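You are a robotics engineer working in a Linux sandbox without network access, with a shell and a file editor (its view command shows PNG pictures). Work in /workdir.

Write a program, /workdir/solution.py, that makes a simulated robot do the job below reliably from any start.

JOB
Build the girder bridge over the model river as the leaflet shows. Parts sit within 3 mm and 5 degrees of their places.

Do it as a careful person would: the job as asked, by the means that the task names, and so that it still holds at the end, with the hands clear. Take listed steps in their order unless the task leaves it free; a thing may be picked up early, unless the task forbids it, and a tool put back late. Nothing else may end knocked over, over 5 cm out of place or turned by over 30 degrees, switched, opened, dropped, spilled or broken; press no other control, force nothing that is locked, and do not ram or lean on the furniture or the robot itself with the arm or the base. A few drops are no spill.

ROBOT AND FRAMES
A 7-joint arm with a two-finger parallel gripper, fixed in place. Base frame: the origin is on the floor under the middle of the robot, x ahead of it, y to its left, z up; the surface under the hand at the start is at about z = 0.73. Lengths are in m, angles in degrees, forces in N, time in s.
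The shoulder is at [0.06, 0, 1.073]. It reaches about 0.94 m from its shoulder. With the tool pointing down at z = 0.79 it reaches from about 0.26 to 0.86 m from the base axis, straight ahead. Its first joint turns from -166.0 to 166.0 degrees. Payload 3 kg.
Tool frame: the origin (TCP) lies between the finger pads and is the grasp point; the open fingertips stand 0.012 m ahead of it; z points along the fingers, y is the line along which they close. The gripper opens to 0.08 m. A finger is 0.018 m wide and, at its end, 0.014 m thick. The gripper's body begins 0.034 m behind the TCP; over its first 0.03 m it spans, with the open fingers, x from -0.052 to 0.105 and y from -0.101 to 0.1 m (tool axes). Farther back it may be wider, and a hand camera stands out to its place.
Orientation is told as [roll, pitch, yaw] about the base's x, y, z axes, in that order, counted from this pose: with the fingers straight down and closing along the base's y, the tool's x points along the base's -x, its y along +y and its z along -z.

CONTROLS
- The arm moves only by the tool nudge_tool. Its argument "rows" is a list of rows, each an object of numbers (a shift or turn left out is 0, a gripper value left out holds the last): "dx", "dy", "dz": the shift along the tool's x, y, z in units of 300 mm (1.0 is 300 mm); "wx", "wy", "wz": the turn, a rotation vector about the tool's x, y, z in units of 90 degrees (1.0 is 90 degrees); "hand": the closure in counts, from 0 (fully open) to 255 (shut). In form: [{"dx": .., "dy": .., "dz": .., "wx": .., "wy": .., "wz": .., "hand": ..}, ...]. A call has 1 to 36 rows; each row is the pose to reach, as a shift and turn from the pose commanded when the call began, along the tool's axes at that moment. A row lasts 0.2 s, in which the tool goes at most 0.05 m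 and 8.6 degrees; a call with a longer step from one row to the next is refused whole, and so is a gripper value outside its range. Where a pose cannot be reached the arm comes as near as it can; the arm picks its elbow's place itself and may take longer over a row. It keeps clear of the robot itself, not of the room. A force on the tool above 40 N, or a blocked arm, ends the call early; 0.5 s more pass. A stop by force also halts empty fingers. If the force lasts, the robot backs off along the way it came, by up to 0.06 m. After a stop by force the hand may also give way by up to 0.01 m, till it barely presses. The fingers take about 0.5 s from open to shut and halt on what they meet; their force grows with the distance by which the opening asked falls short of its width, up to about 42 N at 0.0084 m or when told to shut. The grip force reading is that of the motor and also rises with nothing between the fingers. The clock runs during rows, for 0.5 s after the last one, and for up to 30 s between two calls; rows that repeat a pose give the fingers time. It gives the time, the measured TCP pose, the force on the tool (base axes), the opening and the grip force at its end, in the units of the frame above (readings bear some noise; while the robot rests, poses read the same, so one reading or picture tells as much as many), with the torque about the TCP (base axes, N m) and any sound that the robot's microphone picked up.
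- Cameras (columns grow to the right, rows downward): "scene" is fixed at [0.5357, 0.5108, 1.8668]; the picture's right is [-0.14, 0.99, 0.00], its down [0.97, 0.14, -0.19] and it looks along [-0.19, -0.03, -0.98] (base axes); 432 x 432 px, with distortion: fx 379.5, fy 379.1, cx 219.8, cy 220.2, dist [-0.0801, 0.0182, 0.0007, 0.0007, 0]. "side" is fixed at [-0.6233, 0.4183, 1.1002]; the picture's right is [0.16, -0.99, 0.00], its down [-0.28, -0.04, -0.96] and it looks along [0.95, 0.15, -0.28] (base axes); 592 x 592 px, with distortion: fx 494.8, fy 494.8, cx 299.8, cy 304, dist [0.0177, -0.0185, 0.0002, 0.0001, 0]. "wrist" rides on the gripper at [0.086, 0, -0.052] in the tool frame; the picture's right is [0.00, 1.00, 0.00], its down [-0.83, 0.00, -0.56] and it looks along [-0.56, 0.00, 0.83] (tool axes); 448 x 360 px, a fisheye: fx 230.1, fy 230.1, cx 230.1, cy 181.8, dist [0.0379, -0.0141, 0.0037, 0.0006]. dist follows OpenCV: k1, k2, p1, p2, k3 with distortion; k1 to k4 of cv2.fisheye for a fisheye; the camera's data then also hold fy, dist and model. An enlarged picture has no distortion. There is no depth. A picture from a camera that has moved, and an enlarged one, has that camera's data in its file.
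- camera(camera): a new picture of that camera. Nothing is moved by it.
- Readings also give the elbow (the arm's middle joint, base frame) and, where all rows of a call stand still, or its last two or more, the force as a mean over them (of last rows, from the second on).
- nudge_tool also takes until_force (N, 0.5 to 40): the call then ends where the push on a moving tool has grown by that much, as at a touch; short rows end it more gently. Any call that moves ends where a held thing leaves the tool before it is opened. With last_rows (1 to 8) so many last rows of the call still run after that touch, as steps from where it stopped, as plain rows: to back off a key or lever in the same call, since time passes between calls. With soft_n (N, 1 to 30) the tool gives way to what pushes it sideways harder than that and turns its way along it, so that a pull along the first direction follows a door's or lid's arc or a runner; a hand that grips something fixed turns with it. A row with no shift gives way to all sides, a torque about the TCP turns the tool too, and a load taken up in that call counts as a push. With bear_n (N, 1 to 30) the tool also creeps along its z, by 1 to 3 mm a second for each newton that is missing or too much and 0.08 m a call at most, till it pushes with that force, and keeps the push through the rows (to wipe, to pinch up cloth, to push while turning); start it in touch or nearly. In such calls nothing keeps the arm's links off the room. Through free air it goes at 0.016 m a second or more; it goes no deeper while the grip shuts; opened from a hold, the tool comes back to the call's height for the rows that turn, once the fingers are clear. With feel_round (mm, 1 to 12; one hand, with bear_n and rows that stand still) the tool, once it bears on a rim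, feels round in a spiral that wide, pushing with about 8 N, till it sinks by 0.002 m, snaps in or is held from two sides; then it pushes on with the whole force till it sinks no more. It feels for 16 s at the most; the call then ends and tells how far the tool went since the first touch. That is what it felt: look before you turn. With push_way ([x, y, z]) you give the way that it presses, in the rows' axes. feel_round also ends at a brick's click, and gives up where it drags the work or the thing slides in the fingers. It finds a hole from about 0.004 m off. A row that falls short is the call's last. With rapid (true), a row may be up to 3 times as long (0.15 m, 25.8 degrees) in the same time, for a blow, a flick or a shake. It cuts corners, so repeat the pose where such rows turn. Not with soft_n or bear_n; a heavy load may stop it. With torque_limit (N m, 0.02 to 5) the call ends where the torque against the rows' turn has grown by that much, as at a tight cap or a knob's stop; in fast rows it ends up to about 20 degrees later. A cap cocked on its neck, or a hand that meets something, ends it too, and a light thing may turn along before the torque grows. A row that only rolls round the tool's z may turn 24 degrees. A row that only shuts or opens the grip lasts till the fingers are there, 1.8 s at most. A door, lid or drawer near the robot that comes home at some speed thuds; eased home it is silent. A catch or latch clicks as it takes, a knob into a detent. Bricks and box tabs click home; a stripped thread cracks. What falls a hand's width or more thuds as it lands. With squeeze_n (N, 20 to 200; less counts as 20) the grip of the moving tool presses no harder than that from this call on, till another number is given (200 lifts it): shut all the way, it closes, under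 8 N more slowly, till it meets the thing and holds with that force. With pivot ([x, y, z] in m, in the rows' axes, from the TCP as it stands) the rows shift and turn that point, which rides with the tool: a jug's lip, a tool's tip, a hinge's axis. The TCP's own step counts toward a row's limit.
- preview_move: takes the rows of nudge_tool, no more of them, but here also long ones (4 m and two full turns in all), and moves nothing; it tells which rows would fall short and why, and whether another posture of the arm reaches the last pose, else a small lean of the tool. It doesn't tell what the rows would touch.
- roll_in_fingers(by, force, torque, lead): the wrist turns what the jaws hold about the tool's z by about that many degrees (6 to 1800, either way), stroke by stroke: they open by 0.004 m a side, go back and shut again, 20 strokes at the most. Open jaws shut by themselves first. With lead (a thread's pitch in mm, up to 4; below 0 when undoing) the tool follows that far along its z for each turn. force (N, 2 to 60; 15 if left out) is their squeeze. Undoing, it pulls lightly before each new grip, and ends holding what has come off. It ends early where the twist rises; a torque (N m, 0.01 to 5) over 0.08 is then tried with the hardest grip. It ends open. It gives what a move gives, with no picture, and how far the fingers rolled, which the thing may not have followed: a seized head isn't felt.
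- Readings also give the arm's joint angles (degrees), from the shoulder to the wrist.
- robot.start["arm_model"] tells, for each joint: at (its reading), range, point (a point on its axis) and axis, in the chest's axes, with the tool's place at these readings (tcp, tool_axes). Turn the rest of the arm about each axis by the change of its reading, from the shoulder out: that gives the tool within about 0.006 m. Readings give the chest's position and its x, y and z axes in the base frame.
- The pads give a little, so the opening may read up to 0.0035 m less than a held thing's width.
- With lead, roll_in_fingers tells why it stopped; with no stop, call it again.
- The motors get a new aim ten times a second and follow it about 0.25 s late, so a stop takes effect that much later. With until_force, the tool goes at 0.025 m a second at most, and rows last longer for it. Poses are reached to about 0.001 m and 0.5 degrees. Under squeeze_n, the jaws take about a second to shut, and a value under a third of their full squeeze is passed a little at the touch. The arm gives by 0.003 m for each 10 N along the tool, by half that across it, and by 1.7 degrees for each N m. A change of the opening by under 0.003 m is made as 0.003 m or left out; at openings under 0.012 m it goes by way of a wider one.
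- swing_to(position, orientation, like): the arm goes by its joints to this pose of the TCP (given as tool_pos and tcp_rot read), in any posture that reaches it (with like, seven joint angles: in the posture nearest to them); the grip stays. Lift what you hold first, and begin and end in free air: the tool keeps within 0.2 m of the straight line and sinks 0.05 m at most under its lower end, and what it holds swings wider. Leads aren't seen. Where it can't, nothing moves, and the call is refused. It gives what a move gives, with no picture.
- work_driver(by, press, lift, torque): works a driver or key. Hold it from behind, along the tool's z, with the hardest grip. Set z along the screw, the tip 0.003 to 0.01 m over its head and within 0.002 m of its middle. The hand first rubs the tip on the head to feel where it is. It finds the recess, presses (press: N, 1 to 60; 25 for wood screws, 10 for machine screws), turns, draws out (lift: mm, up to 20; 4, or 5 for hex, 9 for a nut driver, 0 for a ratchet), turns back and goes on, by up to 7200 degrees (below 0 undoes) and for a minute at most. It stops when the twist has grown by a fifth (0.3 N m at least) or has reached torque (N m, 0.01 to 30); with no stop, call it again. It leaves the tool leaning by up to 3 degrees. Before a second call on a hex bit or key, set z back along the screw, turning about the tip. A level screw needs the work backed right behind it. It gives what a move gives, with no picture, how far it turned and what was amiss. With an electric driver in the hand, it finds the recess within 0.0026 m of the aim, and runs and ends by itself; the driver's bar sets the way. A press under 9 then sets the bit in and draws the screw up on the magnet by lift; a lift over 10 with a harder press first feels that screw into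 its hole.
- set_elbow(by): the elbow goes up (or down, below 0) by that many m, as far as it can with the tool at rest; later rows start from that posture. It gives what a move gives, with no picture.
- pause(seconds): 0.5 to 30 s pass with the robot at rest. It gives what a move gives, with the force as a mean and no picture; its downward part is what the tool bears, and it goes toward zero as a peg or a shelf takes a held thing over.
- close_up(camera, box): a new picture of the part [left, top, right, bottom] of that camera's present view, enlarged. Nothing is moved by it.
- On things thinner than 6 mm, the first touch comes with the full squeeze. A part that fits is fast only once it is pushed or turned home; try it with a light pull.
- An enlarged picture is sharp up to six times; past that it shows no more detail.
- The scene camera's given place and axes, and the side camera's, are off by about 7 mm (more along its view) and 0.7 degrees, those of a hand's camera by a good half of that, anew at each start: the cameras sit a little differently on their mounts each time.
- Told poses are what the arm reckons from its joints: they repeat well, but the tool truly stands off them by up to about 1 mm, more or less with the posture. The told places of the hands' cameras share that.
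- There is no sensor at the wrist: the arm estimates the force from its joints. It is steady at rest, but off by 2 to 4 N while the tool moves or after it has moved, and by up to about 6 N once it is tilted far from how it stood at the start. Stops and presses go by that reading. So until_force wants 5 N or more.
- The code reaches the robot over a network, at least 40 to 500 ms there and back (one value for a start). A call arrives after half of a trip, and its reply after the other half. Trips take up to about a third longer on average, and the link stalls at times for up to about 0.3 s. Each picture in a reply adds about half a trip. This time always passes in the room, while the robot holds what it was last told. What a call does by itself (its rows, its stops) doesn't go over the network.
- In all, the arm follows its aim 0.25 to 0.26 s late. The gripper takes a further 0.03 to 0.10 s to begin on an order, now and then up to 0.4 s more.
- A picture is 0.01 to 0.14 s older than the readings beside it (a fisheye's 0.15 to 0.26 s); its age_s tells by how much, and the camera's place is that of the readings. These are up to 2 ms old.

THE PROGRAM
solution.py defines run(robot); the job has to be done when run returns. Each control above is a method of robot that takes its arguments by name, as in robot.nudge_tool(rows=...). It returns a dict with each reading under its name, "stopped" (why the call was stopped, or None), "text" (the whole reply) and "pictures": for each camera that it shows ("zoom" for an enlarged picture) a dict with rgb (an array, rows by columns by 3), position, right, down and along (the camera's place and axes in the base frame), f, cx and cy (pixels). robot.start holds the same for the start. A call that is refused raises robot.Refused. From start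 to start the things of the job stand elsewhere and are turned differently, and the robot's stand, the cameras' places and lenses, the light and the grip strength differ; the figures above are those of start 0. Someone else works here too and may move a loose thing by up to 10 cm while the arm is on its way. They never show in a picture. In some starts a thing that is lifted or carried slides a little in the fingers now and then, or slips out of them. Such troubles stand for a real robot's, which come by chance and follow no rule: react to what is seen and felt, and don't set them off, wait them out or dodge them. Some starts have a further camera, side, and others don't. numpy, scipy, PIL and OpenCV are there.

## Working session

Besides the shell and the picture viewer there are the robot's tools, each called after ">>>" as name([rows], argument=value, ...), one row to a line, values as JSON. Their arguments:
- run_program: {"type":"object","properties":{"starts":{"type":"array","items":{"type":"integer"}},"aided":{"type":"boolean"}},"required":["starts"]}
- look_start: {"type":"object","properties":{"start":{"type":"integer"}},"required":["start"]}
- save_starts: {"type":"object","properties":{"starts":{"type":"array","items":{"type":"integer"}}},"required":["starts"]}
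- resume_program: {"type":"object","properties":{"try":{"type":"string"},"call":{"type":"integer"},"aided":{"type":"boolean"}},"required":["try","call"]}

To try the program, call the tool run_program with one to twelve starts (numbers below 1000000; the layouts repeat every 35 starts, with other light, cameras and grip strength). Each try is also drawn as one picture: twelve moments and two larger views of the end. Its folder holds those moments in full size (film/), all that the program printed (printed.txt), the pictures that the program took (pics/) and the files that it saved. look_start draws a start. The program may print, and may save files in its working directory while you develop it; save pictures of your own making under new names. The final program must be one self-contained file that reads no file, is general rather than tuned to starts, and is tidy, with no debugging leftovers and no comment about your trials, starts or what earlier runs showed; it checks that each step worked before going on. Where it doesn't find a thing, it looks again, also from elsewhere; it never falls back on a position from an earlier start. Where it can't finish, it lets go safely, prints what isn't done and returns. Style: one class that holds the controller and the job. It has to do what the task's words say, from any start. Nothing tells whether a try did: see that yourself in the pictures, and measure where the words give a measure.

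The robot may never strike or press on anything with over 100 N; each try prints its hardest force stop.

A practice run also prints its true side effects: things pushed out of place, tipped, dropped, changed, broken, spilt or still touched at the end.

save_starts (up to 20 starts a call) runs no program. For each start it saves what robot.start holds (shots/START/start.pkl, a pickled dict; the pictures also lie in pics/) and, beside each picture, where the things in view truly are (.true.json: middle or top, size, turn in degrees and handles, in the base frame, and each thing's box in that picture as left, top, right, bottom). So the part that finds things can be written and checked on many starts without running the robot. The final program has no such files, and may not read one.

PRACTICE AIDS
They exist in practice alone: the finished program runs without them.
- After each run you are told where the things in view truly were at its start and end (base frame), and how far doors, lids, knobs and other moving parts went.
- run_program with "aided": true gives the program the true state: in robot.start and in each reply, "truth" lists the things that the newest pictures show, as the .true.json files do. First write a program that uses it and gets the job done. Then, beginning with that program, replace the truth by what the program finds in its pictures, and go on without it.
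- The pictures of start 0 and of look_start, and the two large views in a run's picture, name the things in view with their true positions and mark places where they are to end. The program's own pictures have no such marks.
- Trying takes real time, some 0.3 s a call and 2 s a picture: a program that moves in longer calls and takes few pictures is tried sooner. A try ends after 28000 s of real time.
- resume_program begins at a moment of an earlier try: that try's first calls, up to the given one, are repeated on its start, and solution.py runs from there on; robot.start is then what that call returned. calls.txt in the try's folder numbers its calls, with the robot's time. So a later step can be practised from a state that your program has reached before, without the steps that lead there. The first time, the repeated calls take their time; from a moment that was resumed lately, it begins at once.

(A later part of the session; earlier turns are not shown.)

```bash
cd /workdir; cat src/c_vision.py
```

```text
# ---------------------------------------------------------------- seeing

OPPONENT = np.array([[0.33, 0.34, 0.33], [1.2, -1.2, 0], [0.5, 0.5, -1.0]], np.float32)


def camera_of(picture):
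    axes = Rotation.from_matrix(np.array([picture[k] for k in ('right', 'down', 'along')]).T).as_matrix()
    return frame(np.multiply(picture['position'], 1000), axes)


def make_view(picture, mount=np.eye(4)):
    """A pinhole picture with its camera (corrected by 'mount'), its colour slopes and its tints."""
    told = camera_of(picture)
    rgb = picture['rgb'].astype(np.float32)
    fine, soft = (cv2.GaussianBlur(rgb, (0, 0), sigma) for sigma in (0.7, 2.0))
    red, green, blue = np.log(fine + 8).transpose(2, 0, 1)
    tints = np.dstack([red - green, blue - green, green])
    wood = tints[(red - green > 0.05) & (red - green < 0.5) & (blue - green < -0.22)]
    tints -= np.median(wood, axis=0) if len(wood) > 2000 else (0.18, -0.36, 4.8)
    return Record(told=told, camera=told @ mount, f=picture['f'], centre=np.array([picture['cx'], picture['cy']]),
                  size=len(rgb), light=soft + 14, tints=tints, hand=[], maps={},
                  du=cv2.Sobel(fine, -1, 1, 0) / 8, dv=cv2.Sobel(fine, -1, 0, 1) / 8)


def project(view, points):
    """Pixels and depths of points given in the base frame."""
    local = (points - view.camera[:3, 3]) @ view.camera[:3, :3]
    depth = np.maximum(local[..., 2], 1.0)
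    return local[..., :2] / depth[..., None] * view.f + view.centre, depth


def sample(image, pixels):
    grid = pixels.reshape(len(pixels), -1, 2).astype(np.float32)
    values = cv2.remap(image, grid, None, cv2.INTER_LINEAR, borderMode=cv2.BORDER_CONSTANT)
    return values.reshape(pixels.shape[:-1] + image.shape[2:])


def hidden(points, eye, things):
    """Which points lie behind one of the things, (shape, pose) pairs, as seen from the eye."""
    covered = np.zeros(len(points), bool)
    for shape, pose in things:
        local, source = apply(inv(pose), points), apply(inv(pose), eye)
        rays = unit(local - source)
        to_middle = shape.middle - source
        aside = np.linalg.norm(np.cross(rays, to_middle), axis=1)
        near = np.flatnonzero(~covered & (aside < np.linalg.norm(shape.high - shape.middle)))
        normals, bounds = shape.planes[..., :3].reshape(-1, 3), shape.planes[..., 3].ravel() - 0.08
        rate = normals @ (source - local[near]).T + 1e-9
        reach = ((bounds[:, None] - normals @ local[near].T) / rate).reshape(len(shape.planes), 10, -1)
        entering = rate.reshape(reach.shape) < 0
        enter, leave = np.where(entering, reach, 0).max(1), np.where(entering, 1, reach).min(1)
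        covered[near] = (enter < leave).any(0)
    return covered


def in_sight(view, points, things):
    pixels, depth = project(view, points)
    seen = (depth > 20) & (pixels > 3).all(1) & (pixels < view.size - 4).all(1)
    seen[seen] = ~hidden(points[seen], view.camera[:3, 3], things + view.hand)
    return seen


def likeness(tints, tint):
    """1 where the colour lies in the tint's range, fading to 0 outside it."""
    low, high = np.array(tint, np.float32).T
    outside = np.maximum(np.maximum(low - tints, tints - high), 0)
    return np.exp(-(outside ** 2).sum(-1) / 0.05 ** 2)


def evidence(contrast):
    return contrast ** 2 / (contrast ** 2 + 0.05 ** 2)


def find_edges(view, pixels, normals, spread):
    """Looks along the normals for edges; gives the likely offset to one, and the belief in it."""
    pitch = 0.5 if spread < 3 else 1.0
    count = int((2.5 * spread + 1) / pitch) + 1
    offsets = np.arange(-count, count + 1) * pitch
    lines = pixels[:, None] + offsets[:, None] * normals[:, None]
    du, dv, light = (sample(image, lines) for image in (view.du, view.dv, view.light))
    nu, nv = normals.T[..., None, None].astype(np.float32)
    across, along = du * nu + dv * nv, dv * nu - du * nv
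    height = np.linalg.norm(across @ OPPONENT.T, axis=2)
    before, here, after = height[:, :-2], height[:, 1:-1], height[:, 2:]
    peak = (here > before) & (here >= after)
    place = offsets[1:-1] + peak * pitch * 0.5 * (before - after) / np.minimum(before + after - 2 * here, -1e-6)
    contrast = [np.linalg.norm(slope / (light + 1) @ OPPONENT.T, axis=2)[:, 1:-1] for slope in (across, along)]
    weight = peak * evidence(np.maximum(contrast[0] - contrast[1], 0)) * np.exp(-0.5 * (place / spread) ** 2)
    total = weight.sum(1)
    return (weight ** 2 * place).sum(1) / ((weight ** 2).sum(1) + 1e-9), np.minimum(total, weight.max(1))


def visible_edges(view, shape, pose, others):
    points, ways = apply(pose, shape.points), shape.ways @ pose[:3, :3].T
    sideways = np.linalg.norm(np.cross(ways, unit(points - view.camera[:3, 3])), axis=1) > 0.2
    return np.flatnonzero(sideways & in_sight(view, points, [(shape, pose), *others]))


def edge_equations(view, points, ways, about, spread):
    """Pixel offsets of edge points, their weights, and how they change with a step of the
    thing (along the axes of the pose 'about') and with a step of the camera."""
    pixels, depth = project(view, points)
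    normals = unit((project(view, points + 0.1 * ways)[0] - pixels) @ [[0, 1], [-1, 0]])
    width = np.clip(spread * view.f / np.median(depth), 1.0, 14.0)
    offsets, belief = find_edges(view, pixels, normals, width)
    lean = -((pixels - view.centre) * normals).sum(1, keepdims=True)
    slope = np.hstack([view.f * normals, lean]) / depth[:, None] @ view.camera[:3, :3].T
    rates = []
    for pose in (about, view.camera):
        twist = np.radians(np.cross(points - pose[:3, 3], slope))
        rates.append(np.hstack([slope @ pose[:3, :3], twist @ pose[:3, :3]]))
    return offsets, belief, width, np.hstack([rates[0], -rates[1]])


def fit(shape, pose, views, doubt, spread=3.0, axes=None, others=(), mount_doubt=None):
    """Moves a shape until its edges lie on those of the pictures.

    'pose' is where it is expected and 'doubt' by how much that may be off (three shifts and
    three turns along 'axes', the base's if left out). 'spread' is how far to look for the
    edges. With 'mount_doubt', the camera's place on the hand is corrected in the same fit.
    The result's match tells how well its edges show on average, and its support how much
    more they show in sum than edges would by chance.
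    """
    about = frame(apply(pose, shape.middle)) if axes is None else axes
    mount = inv(views[0].told) @ views[0].camera
    stiffness = np.r_[doubt, mount_doubt if mount_doubt else [1e-6] * 6] ** -2.0
    state = np.zeros(12)
    spreads = np.r_[np.geomspace(spread, 0.3, max(2, int(2.5 * np.log2(spread / 0.3)))), 0.3, 0.3]
    for turn_number, spread in enumerate(spreads):
        moved = about @ pose_of(state[:6])
        now = moved @ inv(about) @ pose
        if turn_number in (0, len(spreads) // 2):
            chosen = [visible_edges(view, shape, now, others) for view in views]
        matrix, vector, beliefs = np.diag(stiffness), -stiffness * state, [np.zeros(0)]
        for view, index in zip(views, chosen):
            if mount_doubt:
                view.camera = view.told @ mount @ pose_of(state[6:])
            if len(index):
                offsets, belief, width, rates = edge_equations(
                    view, apply(now, shape.points[index]), shape.ways[index] @ now[:3, :3].T,
                    frame(moved[:3, 3], about[:3, :3]), spread)
                weights = belief * min(1, 80 / len(index)) / (0.25 + 0.15 * width ** 2)
                matrix += rates.T * weights @ rates
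                vector += rates.T @ (weights * offsets)
                beliefs.append(belief)
        state += np.linalg.solve(matrix, vector)
    beliefs = np.concatenate(beliefs)
    return Record(shape=shape, pose=about @ pose_of(state[:6]) @ inv(about) @ pose, count=len(beliefs),
                  match=beliefs.sum() / (len(beliefs) + 1), support=(beliefs - 0.25).sum() / len(shape.points),
                  mount=mount @ pose_of(state[6:]))


def top_and_ring(shape, pose):
    """Points on the coloured faces that look up, and points in a ring just around them."""
    top = shape.skin[shape.normals @ pose[2, :3] > 0.4]
    up = (abs(pose[2, :3]) / (shape.high - shape.low)).argmax()
    shares = np.array([s for s in product(np.linspace(-1, 1, 5), repeat=3) if s[up] == 0 and max(np.abs(s)) == 1])
    ring = shape.middle + shares * (shape.high - shape.middle + 6)
    ring[:, up] = top[:, up].mean() if len(top) else 0
    return apply(pose, top), apply(pose, ring)


def colour_match(view, shape, pose, others=()):
    """How well the shape's tint shows on it and not around it, where no other thing accounts for it."""
    eye, alike, means = view.camera[:3, 3], [thing for thing in others if thing[0].tint is shape.tint], []
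    for points in top_and_ring(shape, pose):
        points = points[in_sight(view, points, [(shape, pose), *others])]
        weights = 1 - 0.8 * hidden(3 * points - 2 * eye, eye, alike)
        tints = sample(view.tints, project(view, points)[0]) if len(points) else np.zeros((0, 3))
        means.append(weights @ likeness(tints, shape.tint) / max(len(points), 1))
    return means[0] - 0.6 * means[1]


def best_fit(shape, starts, views, doubt, spreads=(2,), axes=None, others=()):
    """The best of the fits from several starts, of which the first is the expected pose.

    Its score tells how well its edges and its colour show; its merit, by which rival fits
    are ranked, also counts how many edges it accounts for.
    """
    results = [fit(shape, start, views, doubt, spread, axes, others) for start, spread in product(starts, spreads)]
    for result in results:
        result.colour = np.mean([colour_match(view, shape, result.pose, others) for view in views])
        result.score = result.match * result.colour
        result.merit = result.support / len(views) * (0.3 + max(result.colour, 0))
    return max(results, key=lambda result: result.merit * (1 - 0.008 * sum(gap(result.pose, starts[0]))))


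def fit_held(shape, hold, tool, views):
    """The best fit of a part that was last seen at 'hold' in the tool's frame, and may have slid between the pads."""
    # Only the edges that run from pad to pad show such a slide well, so they count several times.
    crosswise = abs(shape.ways @ hold[1, :3]) > 0.9
    shape = with_edges(shape, np.repeat(np.arange(len(crosswise)), np.where(crosswise, 4, 1)))

    def tries(pose, *slides):
        return [fit(shape, tool @ shift(x, 0, z) @ turn(Y, pitch) @ pose, views, (1.5, 0.5, 1.5, 0.4, 1, 0.4), 1.2, tool)
                for x, z, pitch in product(*slides)]

    def worth(result):
        slide = sum(gap(tool, result.pose @ inv(hold)))
        return (result.match - 0.25) * min(result.count / (results[0].count + 1) + 0.2, 1) * (1 - 0.008 * slide)

    results = tries(hold, (0, 4, -4), (0, 4), (0, 3, -3, 6, -6))
    if max(results, key=worth).match < 0.47:
        results += tries(hold, (0, 5, -5, 10, -10), (0, 4, 8), (0, 5, -5, 9, -9, 13, -13))
    results += tries(inv(tool) @ max(results, key=worth).pose, (0, 1.7, -1.7), (0, 1.5, -1.5), (0.5, -0.5))
    return max(results, key=worth)


def resting(shape, roll, pitch, height):
    """The pose of a shape that is rolled and pitched, with its lowest point at a height over the origin."""
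    tipped = turn(Y, pitch) @ turn(X, roll)
    return shift(*-apply(tipped, shape.middle)[:2], height - apply(tipped, shape.vertices)[..., 2].min()) @ tipped


def plan_maps(view, grid, level):
    """The picture laid out on a level grid: edge evidence in eight directions, and the tints."""
    key = (level, grid.shape, *grid[0, 0], *grid[1, 1])
    if key not in view.maps:
        fine = cv2.resize(grid, None, fx=2, fy=2)
        pixels = project(view, np.dstack([fine, np.full(fine.shape[:2], level)]))[0].astype(np.float32)
        du, dv = (sample(slope / view.light @ OPPONENT.T, pixels) for slope in (view.du, view.dv))
        uu, uv, vv = ((a * b).sum(2) for a, b in ((du, du), (du, dv), (dv, dv)))
        east, north = (np.gradient(pixels, axis=k) for k in (1, 0))
        edges = []
        for angle in np.arange(8, dtype=np.float32) * np.pi / 8:
            u, v = unit(np.cos(angle) * east + np.sin(angle) * north).transpose(2, 0, 1)
            along = u * u * uu + 2 * u * v * uv + v * v * vv
            contrast = np.maximum(np.sqrt(abs(uu + vv - along)) - np.sqrt(abs(along)), 0)
            edges.append(cv2.GaussianBlur(cv2.dilate(evidence(contrast), None), (0, 0), 1.0)[::2, ::2])
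        view.maps[key] = (255 * np.array(edges)).astype(np.uint8), sample(view.tints, pixels[::2, ::2]).astype(np.float16)
    return view.maps[key]


def sweep(views, shape, rest, centre, reach, cell, count):
    """Tries a resting shape at every place and heading around a centre; gives the likeliest, with their votes."""
    points, ways = apply(rest, shape.points), shape.ways @ rest[:3, :3].T
    seen = ~hidden(points, np.array([0, 0, TABLE + 500]), [(shape, rest)]) & (abs(ways[:, 2]) < 0.6)
    choose = np.random.default_rng(0).permutation
    index = choose(np.flatnonzero(seen))[:80]
    top, ring = top_and_ring(shape, rest)
    top = choose(top)[:24]
    points, angles = np.vstack([points[index], top, ring]), heading(ways[index].T)
    weights = np.r_[[1 / len(index)] * len(index), [0.8 / max(len(top), 1)] * len(top), [-0.4 / len(ring)] * len(ring)]
    levels = np.round(points[:, 2] / (4 * cell)) * 4 * cell
    radius = np.linalg.norm(points[:, :2], axis=1).max()
    margin, size = 50 * int(np.ceil(radius / cell / 50 + 0.02)), 2 * int(reach / cell) + 1
    line = (np.arange(size + 2 * margin) - size // 2 - margin) * float(cell)
    grid = np.stack(np.meshgrid(centre[0] + line, centre[1] + line), axis=2)
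    layers = {}
    for level in set(levels):
        edges, tints = zip(*[plan_maps(view, grid, level) for view in views])
        colours = [likeness(tint.astype(np.float32), shape.tint) for tint in tints]
        layers[level] = [*np.mean(edges, axis=0, dtype=np.float32) / 255, np.mean(colours, axis=0)]
    best, best_yaw = np.zeros((2, size, size), np.float32)
    for yaw in np.arange(0, 180 if abs(rest[2, 2]) > 0.999 and not shape.middle[1] else 360, 115 * cell / radius):
        cells = np.round(apply(turn(Z, yaw), points)[:, :2] / cell).astype(int) + margin
        kinds = np.r_[np.round((angles + yaw) / 22.5).astype(int) % 8, [8] * (len(top) + len(ring))]
        total = np.zeros((size, size), np.float32)
        for (i, j), level, kind, weight in zip(cells, levels, kinds, weights):
            cv2.scaleAdd(layers[level][kind][j:j + size, i:i + size], weight, total, total)
        best_yaw[total > best] = yaw
        np.maximum(best, total, out=best)
    found = []
    for _ in range(count):
        j, i = np.unravel_index(best.argmax(), best.shape)
        found.append((best[j, i], shift(*grid[j + margin, i + margin]) @ turn(Z, best_yaw[j, i]) @ rest))
        cv2.circle(best, (int(i), int(j)), 6, 0, -1)
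    return found


def detect(views, shape, rests, centre, reach, cell=2.5, count=4, doubt=(10, 10, 6, 8, 8, 10), others=()):
    """Fits of the shape in pictures, the best first."""
    guesses = [guess for rest in rests for guess in sweep(views, shape, rest, centre, reach, cell, count)]
    poses = []
    for vote, pose in sorted(guesses, key=lambda guess: -guess[0]):
        rivals = sum(np.linalg.norm(apply(pose, shape.middle) - apply(other, shape.middle)) < 25 for other in poses)
        if vote > 0.6 and rivals < 4 and len(poses) < 4 * count:
            poses.append(pose)
    results = [best_fit(shape, [pose], views, doubt, (0.6 * cell, 1.6 * cell), others=others) for pose in poses]
    return sorted(results, key=lambda result: -result.merit)


def find_wall(view, board, side):
    """Where a wall meets the table beside a board (side: +1 or -1 along its x), or None."""
    best, wall = 0.6, None
    distances, along = np.arange(130, 600, 2.0), np.arange(-250, 151, 20.0)
    points = np.stack(np.broadcast_arrays(along[None] * -side, distances[:, None], 0.0), axis=2).reshape(-1, 3)
    for angle in range(-20, 21):
        axes = board @ turn(Z, angle - 90 * side)
        spots = apply(axes, points)
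        seen = in_sight(view, spots, []).reshape(len(distances), -1)
        tints = sample(view.tints, project(view, spots)[0][None])[0]
        grey = ((tints[:, 0] < -0.06) & (tints[:, 1] > 0.12)).reshape(seen.shape) & seen
        for k in range(5, len(distances) - 40):
            beyond = grey[k:k + 40].sum() / (seen[k:k + 40].sum() + 30)
            step = (grey[k:k + 4].sum() - grey[k - 4:k].sum()) / (seen[k:k + 4].sum() + 5)
            if beyond > 0.8 and step > best:
                best, wall = step, axes @ shift(0, distances[k] - 1, 0)
    return wall
```

```bash
cd /workdir; cat src/d_plan.py
```

```text
# ---------------------------------------------------------------- the hand and its room

TOOL_DOWN = np.diag([-1.0, 1.0, -1.0])
CAMERA = np.array([86.0, 0.0, -52.0])
FINGERTIP, PAD_HALF = 12.0, 9.0
UPPER_ARM, FOREARM, LONGEST = 326.6, 392.8, 710.0


@cache
def make_hand(opening, with_camera=True):
    """The hand in the tool's frame, with the clearance that each of its blocks should keep."""
    inner = opening / 2
    fingers = mirrored(block(PAD_HALF, (inner, inner + 14), (-6.5, FINGERTIP)),
                       block(10.5, (inner + 1, inner + 20), (-15, -6.5)),
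                       block(10.5, (inner + 3, inner + 27), (-34, -15)))
    body = [block(21, 101, (-100, -34)), block((-54, -21), 30, (-86, -48))]
    if with_camera:
        body += [block((76, 113), 13, (-88, -52)), block((21, 80), 13, (-105, -70)),
                 block(50, 100, (-150, -100)), block(62, 62, (-270, -150))]
    hand = make_solid(fingers + body)
    hand.margins = np.array([0.7] * 2 + [2.0] * 4 + [7.0] * len(body))
    return hand


def boxes_of(things):
    """Centres, axes and half sizes of the blocks of (solid, pose) pairs."""
    return (np.vstack([apply(pose, (solid.lows + solid.highs) / 2) for solid, pose in things]),
            np.array([pose[:3, :3] for solid, pose in things for _ in solid.lows]),
            np.vstack([(solid.highs - solid.lows) / 2 for solid, _ in things]))


def clearance(boxes, obstacles, enough=40.0):
    """For each box, its distance from the nearest obstacle (at least); negative where they overlap."""
    offsets = np.einsum('bki,abk->abi', obstacles[1], boxes[0][:, None] - obstacles[0])
    rough = np.linalg.norm(np.maximum(abs(offsets) - obstacles[2], 0), axis=2)
    a, b = np.nonzero(rough - np.linalg.norm(boxes[2], axis=1)[:, None] < enough)
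    axes = np.einsum('nki,nkj->nij', obstacles[1][b], boxes[1][a])
    own = np.broadcast_to(np.eye(3), axes.shape)
    other = axes.transpose(0, 2, 1)
    crossed = np.cross(own[:, :, None], other[:, None]).reshape(-1, 9, 3)
    ways = np.concatenate([own, other, unit(crossed + 1e-6)], axis=1)
    apart = (abs(ways @ offsets[a, b, :, None]) - abs(ways) @ obstacles[2][b, :, None]
             - abs(ways @ axes) @ boxes[2][a, :, None]).max((1, 2), initial=-np.inf)
    nearest = np.full(len(boxes[0]), enough)
    np.minimum.at(nearest, a, apart)
    return nearest


def room(hand, tools, obstacles):
    """How much more than its margins the hand keeps from the obstacles at these poses."""
    spare = clearance(boxes_of([(hand, tool) for tool in tools]), obstacles)
    return (spare.reshape(len(tools), -1) - hand.margins).min()


def overlap(first, second):
    return -clearance(boxes_of([first]), boxes_of([second])).min()


def twist_of(tools):
    """The wrist's twist against the arm, for one tool pose or many."""
    axes = (tools[..., :3, :3] @ TOOL_DOWN).T
    yaw = heading((axes[0, 0] + axes[1, 1], axes[0, 1] - axes[1, 0]))
    return wrap(heading((tools[..., :3, 3] - SHOULDER).T) - yaw + 45).T - 45


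def posture(tool):
    """Splits a tool pose into its place, the wrist's twist and the tool's lean, as seen from the shoulder."""
    bearing, twist = heading(tool[:3, 3] - SHOULDER), twist_of(tool)
    lean = turn(Z, -bearing) @ tool @ frame(axes=TOOL_DOWN) @ turn(Z, twist)
    return np.r_[tool[:3, 3], twist, step_of(lean)[3:]]


def tool_at(values):
    """The inverse of posture()."""
    toward = frame(values[:3]) @ turn(Z, heading(values[:3] - SHOULDER))
    return toward @ turn(values[4:]) @ turn(Z, -values[3]) @ frame(axes=TOOL_DOWN)


def wrist_of(tools):
    """The places of the flange and of the wrist as seen from the shoulder, and the normal of the arm's plane."""
    flange = tools[..., :3, 3] - 207 * tools[..., :3, 2] - SHOULDER
    side = unit(np.cross(Z, flange))
    return flange, flange - 88 * unit(np.cross(tools[..., :3, 2], side)), side


def within_reach(tool):
    """The tool pose, drawn toward the shoulder if the arm would have to straighten for it."""
    wrist = wrist_of(tool)[1]
    return frame(unit(wrist * (1, 1, 0)) * min(LONGEST - np.linalg.norm(wrist), 0)) @ tool


def strain(tools):
    """A cost for nearing the limits of the arm, or for bending the wrist so far back that it may flip over."""
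    way, (flange, wrist, side) = tools[..., :3, 2], wrist_of(tools)
    stretch, radius = np.linalg.norm(wrist, axis=-1), np.linalg.norm(flange[..., :2], axis=-1)
    corner = np.arccos(np.minimum((stretch ** 2 + FOREARM ** 2 - UPPER_ARM ** 2) / (2 * stretch * FOREARM), 1))
    slope = np.arctan2(way[..., 2], (way * np.cross(side, Z)).sum(-1))
    sideways = np.arcsin(abs((way * side).sum(-1)))
    bend = np.degrees(np.arcsin(wrist[..., 2] / stretch) - corner - slope - 0.4 * sideways) - 12
    twist = abs(twist_of(tools) + 45)
    cost = np.maximum([(stretch - 685) / 12, (280 - radius) / 40, (twist - 110) / 25, -bend / 5], 0).sum(0)
    beyond = (stretch > LONGEST) | (radius < 170) | (twist > 150) | (bend < -25) | (way[..., 2] > -0.45)
    return cost + 100 * beyond


def tool_by_joints(model, joints):
    """The tool's pose at these joint angles."""
    pose = shift(z=SHOULDER[2])
    for point, axis, angle in zip(model['point'], model['axis'], np.subtract(joints, model['at'])):
        pivot = frame(np.multiply(point, 1000))
        pose = pose @ pivot @ turn(axis, angle) @ inv(pivot)
    return pose @ frame(np.multiply(model['tcp'], 1000), Rotation.from_matrix(model['tool_axes']).as_matrix().T)


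def blend(start, end, most_shift=45.0, most_turn=8.0, late=0):
    """Poses from one tool pose to another. The wrist turns the way its joint allows, late (1) or early (-1)."""
    first, last = posture(start), posture(end)
    count = 1
    while True:
        poses = [tool_at(first + (last - first) * np.repeat([share, share - late * share * (1 - share)], (3, 4)))
                 for share in np.linspace(0, 1, count + 1)]
        excess = np.max([np.divide(gap(a, b), (most_shift, most_turn)) for a, b in zip(poses, poses[1:])])
        if excess <= 1:
            return poses[1:]
        count = max(count + 1, int(count * excess))


def rows_of(start, poses):
    """The poses as rows for the arm, with turns that run on past a half turn."""
    rows, last = [], np.zeros(3)
    for pose in poses:
        place, vector = np.split(step_of(inv(start) @ pose), 2)
        last = min(vector, vector - 360 * unit(vector), key=lambda option: np.linalg.norm(option - last))
        rows.append(dict(zip(('dx', 'dy', 'dz', 'wx', 'wy', 'wz'), np.r_[place / 300, last / 90].tolist())))
    return rows


def raised(tool, height):
    """The tool pose that much higher, with the pads staying in their planes."""
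    way = Z - tool[2, 1] * tool[:3, 1]
    return frame(way * height / way[2]) @ tool


def backed(tool, distance):
    """The tool pose drawn back along the fingers."""
    return tool @ shift(z=-distance)


def roll_of(pose):
    """How far a part is rolled about its length from standing upright."""
    return heading(pose[2, [2, 1]])


def grip_depth(shape, x, roll):
    """The height of the flanks of a rolled part at this point of its length, and how far down the pads may go."""
    points = shape.vertices[(shape.lows[:, 0] < x + PAD_HALF) & (shape.highs[:, 0] > x - PAD_HALF)].reshape(-1, 3)
    _, spans, heights = apply(turn(X, roll), points).T
    flanks = heights[spans < spans.min() + 0.6], heights[spans > spans.max() - 0.6]
    if roll % 90:
        return min(flank.max() for flank in flanks), 9
    both = np.concatenate(flanks)
    return both.max(), 6.4 if shape is TRACK and roll % 180 == 0 else min(np.ptp(both) - 1.5, 20)


def pad_contact(points):
    """Where the pads meet a part, given its edge points in the tool's frame, and whether they meet it broadly."""
    between, near = (points[(abs(points[:, 0]) < PAD_HALF + play) & (points[:, 2] < FINGERTIP + play)]
                     for play in (-0.9, 2))
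    if len(between) < 4:
        return 0, 0, False
    low, high = between[:, 1].min(), between[:, 1].max()
    patches = [np.ptp(between[abs(between[:, 1] - side) < 0.6], axis=0).max() for side in (low, high)]
    return low, high, min(patches) > 8 and np.ptp(near[:, 1]) < high - low + 1.1


def grasps(shape, roll):
    """Ways to grip a part that is rolled by this much: their costs, widths and tool poses in its frame.

    At a multiple of 90 degrees the pads lie on its faces; otherwise they pinch two of its edges.
    """
    closing, up = turn(X, roll)[1:3, :3]
    pitches = (0, 10, -10, 20, -20, *range(30, 61, 5), *range(-60, -29, 5))
    cants = [(cant, turn(X, cant)) for cant in ((0,) if roll % 90 else (0, 5, -5, 10, -10))]
    half, options = shape.high[0], []
    for way, offset in product((1, -1), [x for x in range(-98, 99, 14) if abs(x) <= half - PAD_HALF]):
        along = np.cross(way * closing, -up)
        axes = frame(axes=np.array([along, way * closing, -up]).T)
        top, depth = grip_depth(shape, offset * along[0], roll)
        for pitch, short in product(pitches, np.arange(0, min(depth - 2.9, 8), 2.5)):
            lean = turn(Y, pitch)
            drop = FINGERTIP * lean[2, 2] + PAD_HALF * abs(lean[2, 0])
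            pose = frame(offset * along + up * (top - depth + short + drop)) @ axes @ lean
            low, high, sure = pad_contact(apply(inv(pose), shape.points))
            cost = (abs(offset) / 35 + max(pitch, -1.4 * pitch) / (2 * min(depth, 15)) + 6 * short / depth
                    + 4 * (not sure))
            # The camera has to see the held part well, and of a plain railing also the face of its end.
            cost += max(35 + offset - half, 0) / 8
            if shape is RAILING and roll == 0:
                eye = abs(apply(pose, CAMERA)) - shape.high
                cost += max(27 - heading(eye[[2, 0]]), 0) / 3 + abs(pitch) / 20
            pose = pose @ shift(y=(low + high) / 2)
            options += [(cost + abs(cant) / 4, round(high - low, 1), pose @ tilt) for cant, tilt in cants]
    return [np.array(column) for column in zip(*[option for option in options if 3 < option[1] < 72])]
```

```bash
cd /workdir; sed -n 1,380p src/e_main.py
```

```text
# ---------------------------------------------------------------- the job

def across(x, z):
    return shift(x, 0, z) @ turn(Z, 90)


# The leaflet's steps: each part with its place on the base and the depth to which it engages.
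STEPS = [Record(shape=shape, place=place, depth=depth) for shape, places, depth in (
    (PIER, [across(x, 15) for x in (-85, 85)], 9),
    (CAP, [across(x, 61) for x in (-85, 85)], 9),
    (GIRDER, [shift(0, y, 65) for y in (-30, 30)], 13),
    (BEAM, [across(x, 90) for x in (-96, 96, -32, 32)], 13),
    (TRACK, [shift(0, 0, 99)], 11),
    (RAILING, [shift(0, y, 100) for y in (-45, 45)], 10)) for place in places]
KINDS = (PIER, CAP, GIRDER, BEAM, TRACK, RAILING)
HALF_TURNS = (np.eye(4), turn(Z, 180))
HOLDERS = {GIRDER.name: shift(0, 116, 8), RAILING.name: shift(0, 74, 9)}

# Parts of the wrist camera's view.
WIDE, MIDDLE, NEAR = [30, 10, 430, 300], [110, 10, 350, 250], [70, 10, 390, 290]
# Doubts: shifts along and turns about three axes.
ON_TABLE = (20, 20, 0.5, 0.1, 0.1, 10)
LYING = (10, 10, 3, 4, 4, 10)
UNMOVED = (1.5, 1.5, 1, 0.7, 0.7, 0.7)

SAFE_LEVEL = TABLE + 75
TOPS = TABLE + np.array([0.4, 8.4, 15.4])
TOUCH = 7.0
MOST_TROUBLES = 14

# Ways for a part to lie: its roll, its pitch and the height of its lowest point over the table.
EVERYDAY_RESTS = [(0, 0, 6), (90, 0, 4), (12, 0, 1), (0, 12, 1)]
FALLEN_RESTS = [*product(range(0, 181, 30), (0, 15, -15, 40, -40), (2, 15)), (0, 90, 6), (0, 70, 4), (90, 70, 4)]
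PERCHED_RESTS = [*product(range(0, 181, 45), (0, 15, -15), range(30, 121, 15)),
                 *product(range(0, 181, 45), (35, -35, 60, -60), (15, 35, 60))]


def board_under(girder):
    """The board that holds a girder along its far side."""
    options = [levelled(girder) @ half @ shift(y=-116) for half in HALF_TURNS]
    return min(options, key=lambda pose: np.linalg.norm(pose[:3, 3] - SHOULDER))


def settled(shape, pose):
    """The pose of a part made level on the top that it seems to rest on, or None if it doesn't."""
    up = np.round(pose[2, :3])
    height = apply(pose, shape.middle)[2] - abs(up) @ (shape.high - shape.middle)
    level = min(TOPS, key=lambda top: abs(top - height))
    if abs(level - height) > 3.5 or unit(up) @ pose[2, :3] < np.cos(np.radians(3.5)) or abs(up).sum() != 1:
        return None
    middle = frame(apply(pose, shape.middle))
    return middle @ shift(z=level - height) @ turn(np.degrees(np.cross(pose[:3, :3] @ up, Z))) @ inv(middle) @ pose


def squared(pose, grasp):
    """A part's pose in the tool's frame once the jaws have squared and centred it."""
    pose = turn(np.degrees(np.cross(pose[:3, :3] @ np.round(grasp[:3, 1]), Y))) @ pose
    return shift(y=-apply(pose, grasp[:3, 3])[1]) @ pose


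class BridgeBuilder:
    """Moves the arm, keeps track of where everything is, and builds the bridge."""

    def __init__(self, robot):
        self.robot = robot
        self.offset = np.eye(4)
        self.note(robot.start)
        self.camera_on_hand = inv(self.tool) @ camera_of(robot.start['pictures']['wrist'])
        self.mount = np.eye(4)
        self.base = None
        self.boards, self.room_things = [], [(TABLE_TOP, shift(z=TABLE))]
        self.loose, self.built, self.pending = [], [], list(STEPS)
        self.held = None
        self.focus = self.tool
        self.failed_grasps = []
        self.chance = np.random.default_rng(0)

    # ------------------------------------------------------------ what is known

    def note(self, reply):
        axes = Rotation.from_euler('xyz', reply['tcp_rot'], degrees=True).as_matrix() @ TOOL_DOWN
        self.tool = frame(np.multiply(reply['tool_pos'], 1000), axes) @ self.offset
        self.opening = reply['width'] * 1000
        self.joints = np.array(reply['joint angles'])
        return reply

    def bridge(self):
        if self.base is None:
            return []
        return [(BASE, self.base)] + [(step.shape, self.base @ step.place) for step in self.built]

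    def fixtures(self):
        return self.bridge() + [(BOARD, pose) for pose in self.boards]

    def things(self, but=None):
        """Everything on the table, as (shape, pose) pairs."""
        return self.fixtures() + [(part.shape, part.pose) for part in without(self.loose, but)]

    def obstacles(self, but=None):
        return boxes_of(self.things(but) + self.room_things)

    def missing(self, shape, score=0.0):
        """How many parts of a kind are still needed, and not found with at least this score."""
        return (sum(step.shape is shape for step in self.pending)
                - sum(part.shape is shape and part.score >= score for part in self.loose))

    def missing_kinds(self):
        return [shape for shape in KINDS if self.missing(shape, 0.48) > 0]

    def holders(self, shape):
        return [board @ HOLDERS[shape.name] for board in self.boards if shape.name in HOLDERS]

    def seats(self, shape):
        """The places where a part of this kind reaches into a holder or into the bridge."""
        return self.holders(shape) + [self.base @ step.place for step in self.pending if step.shape is shape]

    def load(self, tool):
        return [(self.held.shape, tool @ self.held.pose)] if self.held else []

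    # ------------------------------------------------------------ moving

    def follow(self, poses, opening=None, **options):
        """Moves the tool through the poses; gives the reason if it was stopped."""
        stopped = None
        while poses and not stopped:
            rows, poses = rows_of(self.tool, poses[:24]), poses[24:]
            if opening is not None:
                rows[0]['hand'] = float(np.clip(255 * (1 - opening / 80), 0, 255))
            stopped = self.note(self.robot.nudge_tool(rows=rows, **options))['stopped']
            if poses and np.any(np.greater(gap(self.tool, poses[0]), (49, 8.5))):
                poses = blend(self.tool, poses[0]) + poses[1:]
        if self.held and (self.opening < 2.5 or 'left the tool' in (stopped or '')):
            name, self.held, self.focus = self.held.shape.name, None, self.tool
            raise RuntimeError(f'the {name} has slipped from the fingers')
        return stopped

    def go(self, poses, opening=None):
        """A move through free air, which has to arrive."""
        stopped = self.follow(poses + poses[-1:], opening)
        if abs(self.joints[2]) > 30 and not stopped and not strain(self.tool):
            self.note(self.robot.set_elbow(by=0.1))
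        if not stopped and 3 < gap(self.tool, poses[-1])[0] < 30:
            stopped = self.follow(blend(self.tool, poses[-1], 15, 4) + poses[-1:])
        distance, angle = gap(self.tool, poses[-1])
        if stopped or distance > 5 or angle > 3:
            raise RuntimeError(stopped or 'the arm fell short of its aim')

    def feel_to(self, tool):
        """A slow move that ends at a touch; gives the height that was left to go."""
        self.follow(blend(self.tool, tool, 10, 2), until_force=TOUCH)
        return self.tool[2, 3] - tool[2, 3]

    def lowest(self, tool):
        """The height of the lowest point of the hand and of what it holds."""
        centres, axes, halves = boxes_of([(make_hand(self.opening), tool)] + self.load(tool))
        return (centres[:, 2] - (abs(axes[:, 2]) * halves).sum(1)).min()

    def above(self, tool, level=SAFE_LEVEL):
        """The tool pose raised until nothing of the hand or its load is below the level."""
        return raised(tool, max(level - self.lowest(tool), 0))

    def headroom(self, tool, hand, obstacles):
        """How much the tool has to be raised to pass over the things, and what room it lacks even then."""
        margin = 12 + self.held.shape.high[0] / 10 if self.held else 0
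        least = max((TABLE + 22 + margin if self.held else SAFE_LEVEL) - self.lowest(tool), 0)
        options = []
        for height in least + np.arange(0, 260, 8):
            pose = raised(tool, height)
            spare = room(hand, [pose], obstacles) - (8 if self.held else 15)
            if self.held:
                spare = min(spare, clearance(boxes_of(self.load(pose)), obstacles).min() - margin)
            options.append((height, max(-spare, 0)))
            if spare >= 0:
                break
        return min(options, key=lambda option: option[0] / 40 + option[1])

    def untangle(self):
        """Turns a wrist that has flipped over back again, high above the table."""
        self.follow(blend(self.tool, self.above(self.tool, TABLE + 170), 20))
        for share in (0.8, 0):
            roll, twist = share * self.joints[4], share * (self.joints[6] + 45) - 45
            goal = np.array([heading(self.base[:3, 3] - SHOULDER), -30, 0, 150, roll, 45, twist])
            steps = np.linspace(self.joints, goal, int(abs(goal - self.joints).sum() / 6) + 2)
            self.follow([tool_by_joints(self.robot.start['arm_model'], joints) for joints in steps])

    def travel(self, goal, opening=None):
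        """Goes to a pose, or as little above it as the things allow, on a low way that clears them."""
        if abs(self.joints[4]) > 115:
            self.untangle()
        obstacles, hand = self.obstacles(), make_hand(round(max(self.opening, opening or 0)))
        routes = []
        for late in (0, 1, -1):
            poses = [self.tool] + [within_reach(pose) for pose in blend(self.tool, goal, 32, 7.5, late)]
            heights, lacks = np.array([self.headroom(pose, hand, obstacles) for pose in poses]).T
            routes.append((lacks.max() + lacks.mean(), poses, heights))
            if lacks.max() < 2:
                break
        _, poses, heights = min(routes, key=lambda route: route[0])
        rank = np.arange(len(poses))
        ramps = heights - 25 * np.maximum(abs(rank - rank[:, None]) - 1, 0)
        corners = [raised(pose, height) for pose, height in zip(poses, ramps.max(1))]
        corners = [self.tool, corners[0], *corners, raised(poses[-1], heights[-1])]
        self.go([pose for start, end in zip(corners, corners[1:]) for pose in blend(start, end)], opening)

    def reachable(self, tools):
        """Asks the arm whether it could pass through these poses in turn."""
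        poses = [pose for start, end in zip([self.tool] + tools, tools) for pose in blend(start, end, 400, 60)]
        return not self.robot.preview_move(rows=rows_of(self.tool, poses)).get('would fall short')

    # ------------------------------------------------------------ looking

    def photograph(self, box):
        view = make_view(self.robot.close_up(camera='wrist', box=box)['pictures']['zoom'], self.mount)
        reading, self.tool = self.tool @ inv(self.offset), view.told @ inv(self.camera_on_hand)
        self.offset = inv(reading) @ self.tool
        view.hand = [(make_hand(self.opening, with_camera=False), self.tool)]
        return view

    def magnify(self, point):
        """A much enlarged picture of a point, from where the hand is."""
        lens, ray = self.robot.start['pictures']['wrist'], unit(apply(inv(self.tool @ self.camera_on_hand), point))
        pixel = (lens['cx'], lens['cy']) + lens['f'] * np.arccos(ray[2]) * unit(ray[:2])
        middle = np.clip(pixel, 65, np.subtract(lens['rgb'].shape[1::-1], 65)).astype(int)
        return self.photograph([*(middle - 65).tolist(), *(middle + 65).tolist()])

    def look(self, target, distance, twist=0, lean=0, apart=0):
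        """Pictures a point from above: by choice with this twist and lean, and this far from the last viewpoint."""
        obstacles, options = self.obstacles(), []
        for turned, leaned in product((0, 30, -30, 60, -60, 100, -100, 140, -140, 180), (0, 12, -12, 24, -24, 36, 48)):
            axes = (tool_at(np.r_[target, twist + turned, 0, 0, 0]) @ turn(Y, 21 - lean - leaned))[:3, :3]
            tool = frame(target - axes @ (CAMERA + distance * unit(np.array([-0.385, 0, 1]))), axes)
            cramped = max(20 - room(make_hand(80), [tool], obstacles), 0) + max(SAFE_LEVEL - self.lowest(tool), 0)
            alike = max(apart - np.linalg.norm(apply(tool, CAMERA) - apply(self.tool, CAMERA)), 0)
            options.append((strain(tool) + cramped + alike / 15 + abs(turned) / 100 + abs(leaned) / 12, tool))
        for cost, tool in sorted(options, key=lambda option: option[0])[:8]:
            if cost < 25 and self.reachable([tool]):
                self.travel(tool, 80)
                return self.photograph(MIDDLE)
        raise RuntimeError('the camera cannot be brought to look there')

    def look_twice(self, point, distance=400):
        target = np.r_[point[:2], TABLE]
        return [self.look(target, distance, lean=22), self.look(target, distance, apart=0.35 * distance)]

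    def look_aside(self, tool, opening=None):
        """A close picture of the place of a grasp, from an angle that shows the flank of the part."""
        obstacles, hand = self.obstacles(), make_hand(80)
        options = []
        for roll, pitch, yaw in product((28, -28), (0, 12, -12, 24, -24), (0, 30, -30)):
            pose = self.above(backed(tool @ turn(tool[2, :3], yaw) @ turn(Y, pitch) @ turn(X, roll), 85))
            options.append((strain(pose) + (abs(pitch) + abs(yaw)) / 20 - room(hand, [pose], obstacles) / 10, pose))
        self.travel(min(options, key=lambda option: option[0])[1], opening)
        return self.photograph(NEAR)

    def look_closely(self, tool, opening=None):
        """Two close pictures of the place of a grasp: from the side, then along the fingers."""
        aside = self.look_aside(tool, opening)
        self.travel(self.above(backed(tool, 55)))
        return [aside, self.photograph(NEAR)]

    def overlook(self, point, farthest):
        """A wide picture from high up, taken on the way from the shoulder to a point."""
        toward = (point - SHOULDER) * (1, 1, 0)
        spot = SHOULDER + unit(toward) * min(max(np.linalg.norm(toward) - 20, 400), farthest)
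        self.travel(self.above(tool_at(np.r_[spot, 0, 0, 8, 0]), TABLE + 330), 80)
        return self.photograph(WIDE)

    def glances(self, view):
        """A picture, and then as many more to the left and the right as are asked for."""
        ahead = self.tool[:3, 3] - SHOULDER
        yield view
        for angle in (0, 30, -30, 60, -60):
            yield self.overlook(SHOULDER + apply(turn(Z, angle), ahead), 450)

    def find_base(self, first):
        for view in self.glances(first):
            for found in detect([view], BASE, [shift(z=TABLE)], self.tool[:3, 3], 700, 5, doubt=(20, 20, 8, 1, 1, 10)):
                if found.score > (0.2 if self.built else 0.4):
                    halves = [levelled(found.pose) @ half for half in HALF_TURNS]
                    return min(halves, key=lambda pose: gap(pose, self.tool if self.base is None else self.base)[1])
        raise RuntimeError('the base is nowhere to be seen')

    def find_leaflet(self, view):
        """The leaflet, which leans away from the robot, or None."""
        for found in detect([view], LEAFLET, [shift(z=TABLE) @ LEAFLET_LEAN], self.tool[:3, 3], 800, 8,
                            doubt=(30, 30, 15, 0.5, 0.5, 10)):
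            if found.score > 0.3 and found.pose[:2, 1] @ (found.pose[:3, 3] - SHOULDER)[:2] > 0:
                return levelled(found.pose) @ LEAFLET_LEAN
        return None

    def find_boards(self, first):
        """Finds the two boards by the girders that stand along their far sides."""
        for view in self.glances(first):
            for girder in detect([view], GIRDER, [shift(z=TABLE + 8)], self.base[:3, 3], 600, 4, 6, LYING):
                board = board_under(girder.pose)
                if girder.score > 0.15 and all(gap(board, pose)[0] > 250 for pose in self.boards + [self.base]):
                    self.boards.append(board)
            if len(self.boards) >= 2:
                break
        self.boards = sorted(self.boards[:2], key=lambda pose: -heading(pose[:3, 3] - SHOULDER))

    def survey(self):
        """Finds the base, the leaflet, the boards, the wall and the parts."""
        size = len(self.robot.start['pictures']['scene']['rgb'])
        scene = make_view(self.robot.close_up(camera='scene', box=[0, 0, size, size])['pictures']['zoom'])
        leaflet = self.find_leaflet(scene)
        self.base = self.find_base(scene)
        overview = self.overlook(self.base[:3, 3], 600)
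        self.base = self.find_base(overview)
        leaflet = self.find_leaflet(overview) if leaflet is None else leaflet
        if leaflet is not None:
            self.room_things.append((LEAFLET, fit(LEAFLET, leaflet, [overview], (15, 15, 1, 0.5, 0.5, 1.5), 15).pose))
        self.calibrate(overview)
        self.find_boards(overview)
        surveyed = [self.survey_board(index) for index in range(len(self.boards))]
        kinds = self.missing_kinds()
        for views, centre in surveyed:
            self.take_stock(views, centre, 260, kinds, EVERYDAY_RESTS)

    def calibrate(self, overview):
        """Learns how the camera truly sits on the hand, from views of the base with the wrist turned."""
        views = [overview]
        for twist, lean in ((50, 15), (-45, -10), (-135, 20)):
            views.append(self.look(apply(self.base, BASE.middle), 250, twist, lean))
            for view in views:
                view.camera = view.told @ self.mount
            result = fit(BASE, levelled(self.base), views, ON_TABLE, 8, mount_doubt=(4, 4, 6, 0.5, 0.5, 0.5))
            self.base, self.mount = result.pose, result.mount
        if result.match < 0.3:
            raise RuntimeError('the base looks different from view to view')

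    def survey_board(self, index):
        """Measures a board, what stands in its holders and the wall beside it; gives the pictures and their centre."""
        board = self.boards[index]
        centre = apply(board, np.array([0, -30, 0]))
        views = self.look_twice(centre)
        for girder in detect(views, GIRDER, [shift(z=TABLE + 8)], apply(board, 116 * Y), 50, count=1)[:1]:
            board = board_under(girder.pose)
        board = self.boards[index] = fit(BOARD, board, views, (1, 1, 0.3, 0.1, 0.1, 0.3), 1.5).pose
        wall = find_wall(self.photograph(WIDE), board, np.sign(board[:3, 0] @ (board[:3, 3] - self.base[:3, 3])))
        if wall is not None:
            self.room_things.append((WALL, wall))
        self.take_stock(views, centre, 260)
        return views, centre

    def take_stock(self, views, centre, reach, kinds=(), rests=()):
        """Brings the list of loose parts up to date with pictures of the things around a centre."""
        fixtures, found = self.fixtures(), []
        for part in self.loose:
            again = best_fit(part.shape, [part.pose], views, UNMOVED, others=fixtures)
            found.append(again if np.linalg.norm(part.pose[:2, 3] - centre[:2]) < reach and again.count > 60 else part)
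        for shape, holder in [(shape, holder) for shape in KINDS for holder in self.holders(shape)]:
            part = best_fit(shape, [holder], views, UNMOVED, others=fixtures)
            if part.score > 0.2 and part.count > 150:
                part.score, part.merit = part.score + 0.3, part.merit + 0.05
                found.append(part)
        for shape in kinds:
            poses = [resting(shape, roll, pitch, TABLE + height) for roll, pitch, height in rests]
            found += detect(views, shape, poses, centre, reach, others=fixtures)
        for step in self.pending[:2] if kinds else []:
            starts = [self.base @ step.place @ shift(x, 0, 3) for x in (0, 9, -9, 18, -18)]
            found.append(best_fit(step.shape, starts, views, LYING, (2, 5), others=fixtures))
        self.loose = []
        for part in sorted(found, key=lambda part: -part.merit):
            contact = clearance(boxes_of([(part.shape, part.pose)]), self.obstacles()).min()
            sunk = any(gap(part.pose, seat)[0] < 10 for seat in self.seats(part.shape))
            if part.score > 0.26 and self.missing(part.shape) > 0 and (sunk or -4.5 < contact < 5) and all(
                    gap(part.pose, other.pose)[0] > 8 for other in self.loose if other.shape is part.shape):
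                self.loose.append(part)

    def search(self, shape):
        """Looks for a part that is missing: where the hand last worked, then all over the table."""
        toward = self.base[:3, 3] - SHOULDER
        spots = [pose[:3, 3] for pose in [self.focus, *self.boards, self.base]]
        for spot in spots + [SHOULDER + apply(turn(Z, angle), toward) for angle in (25, -25, 55, -55)]:
            self.rescan(spot, 200)
            if any(part.shape is shape for part in self.loose):
                return
        raise RuntimeError(f'no {shape.name} is to be seen')
```

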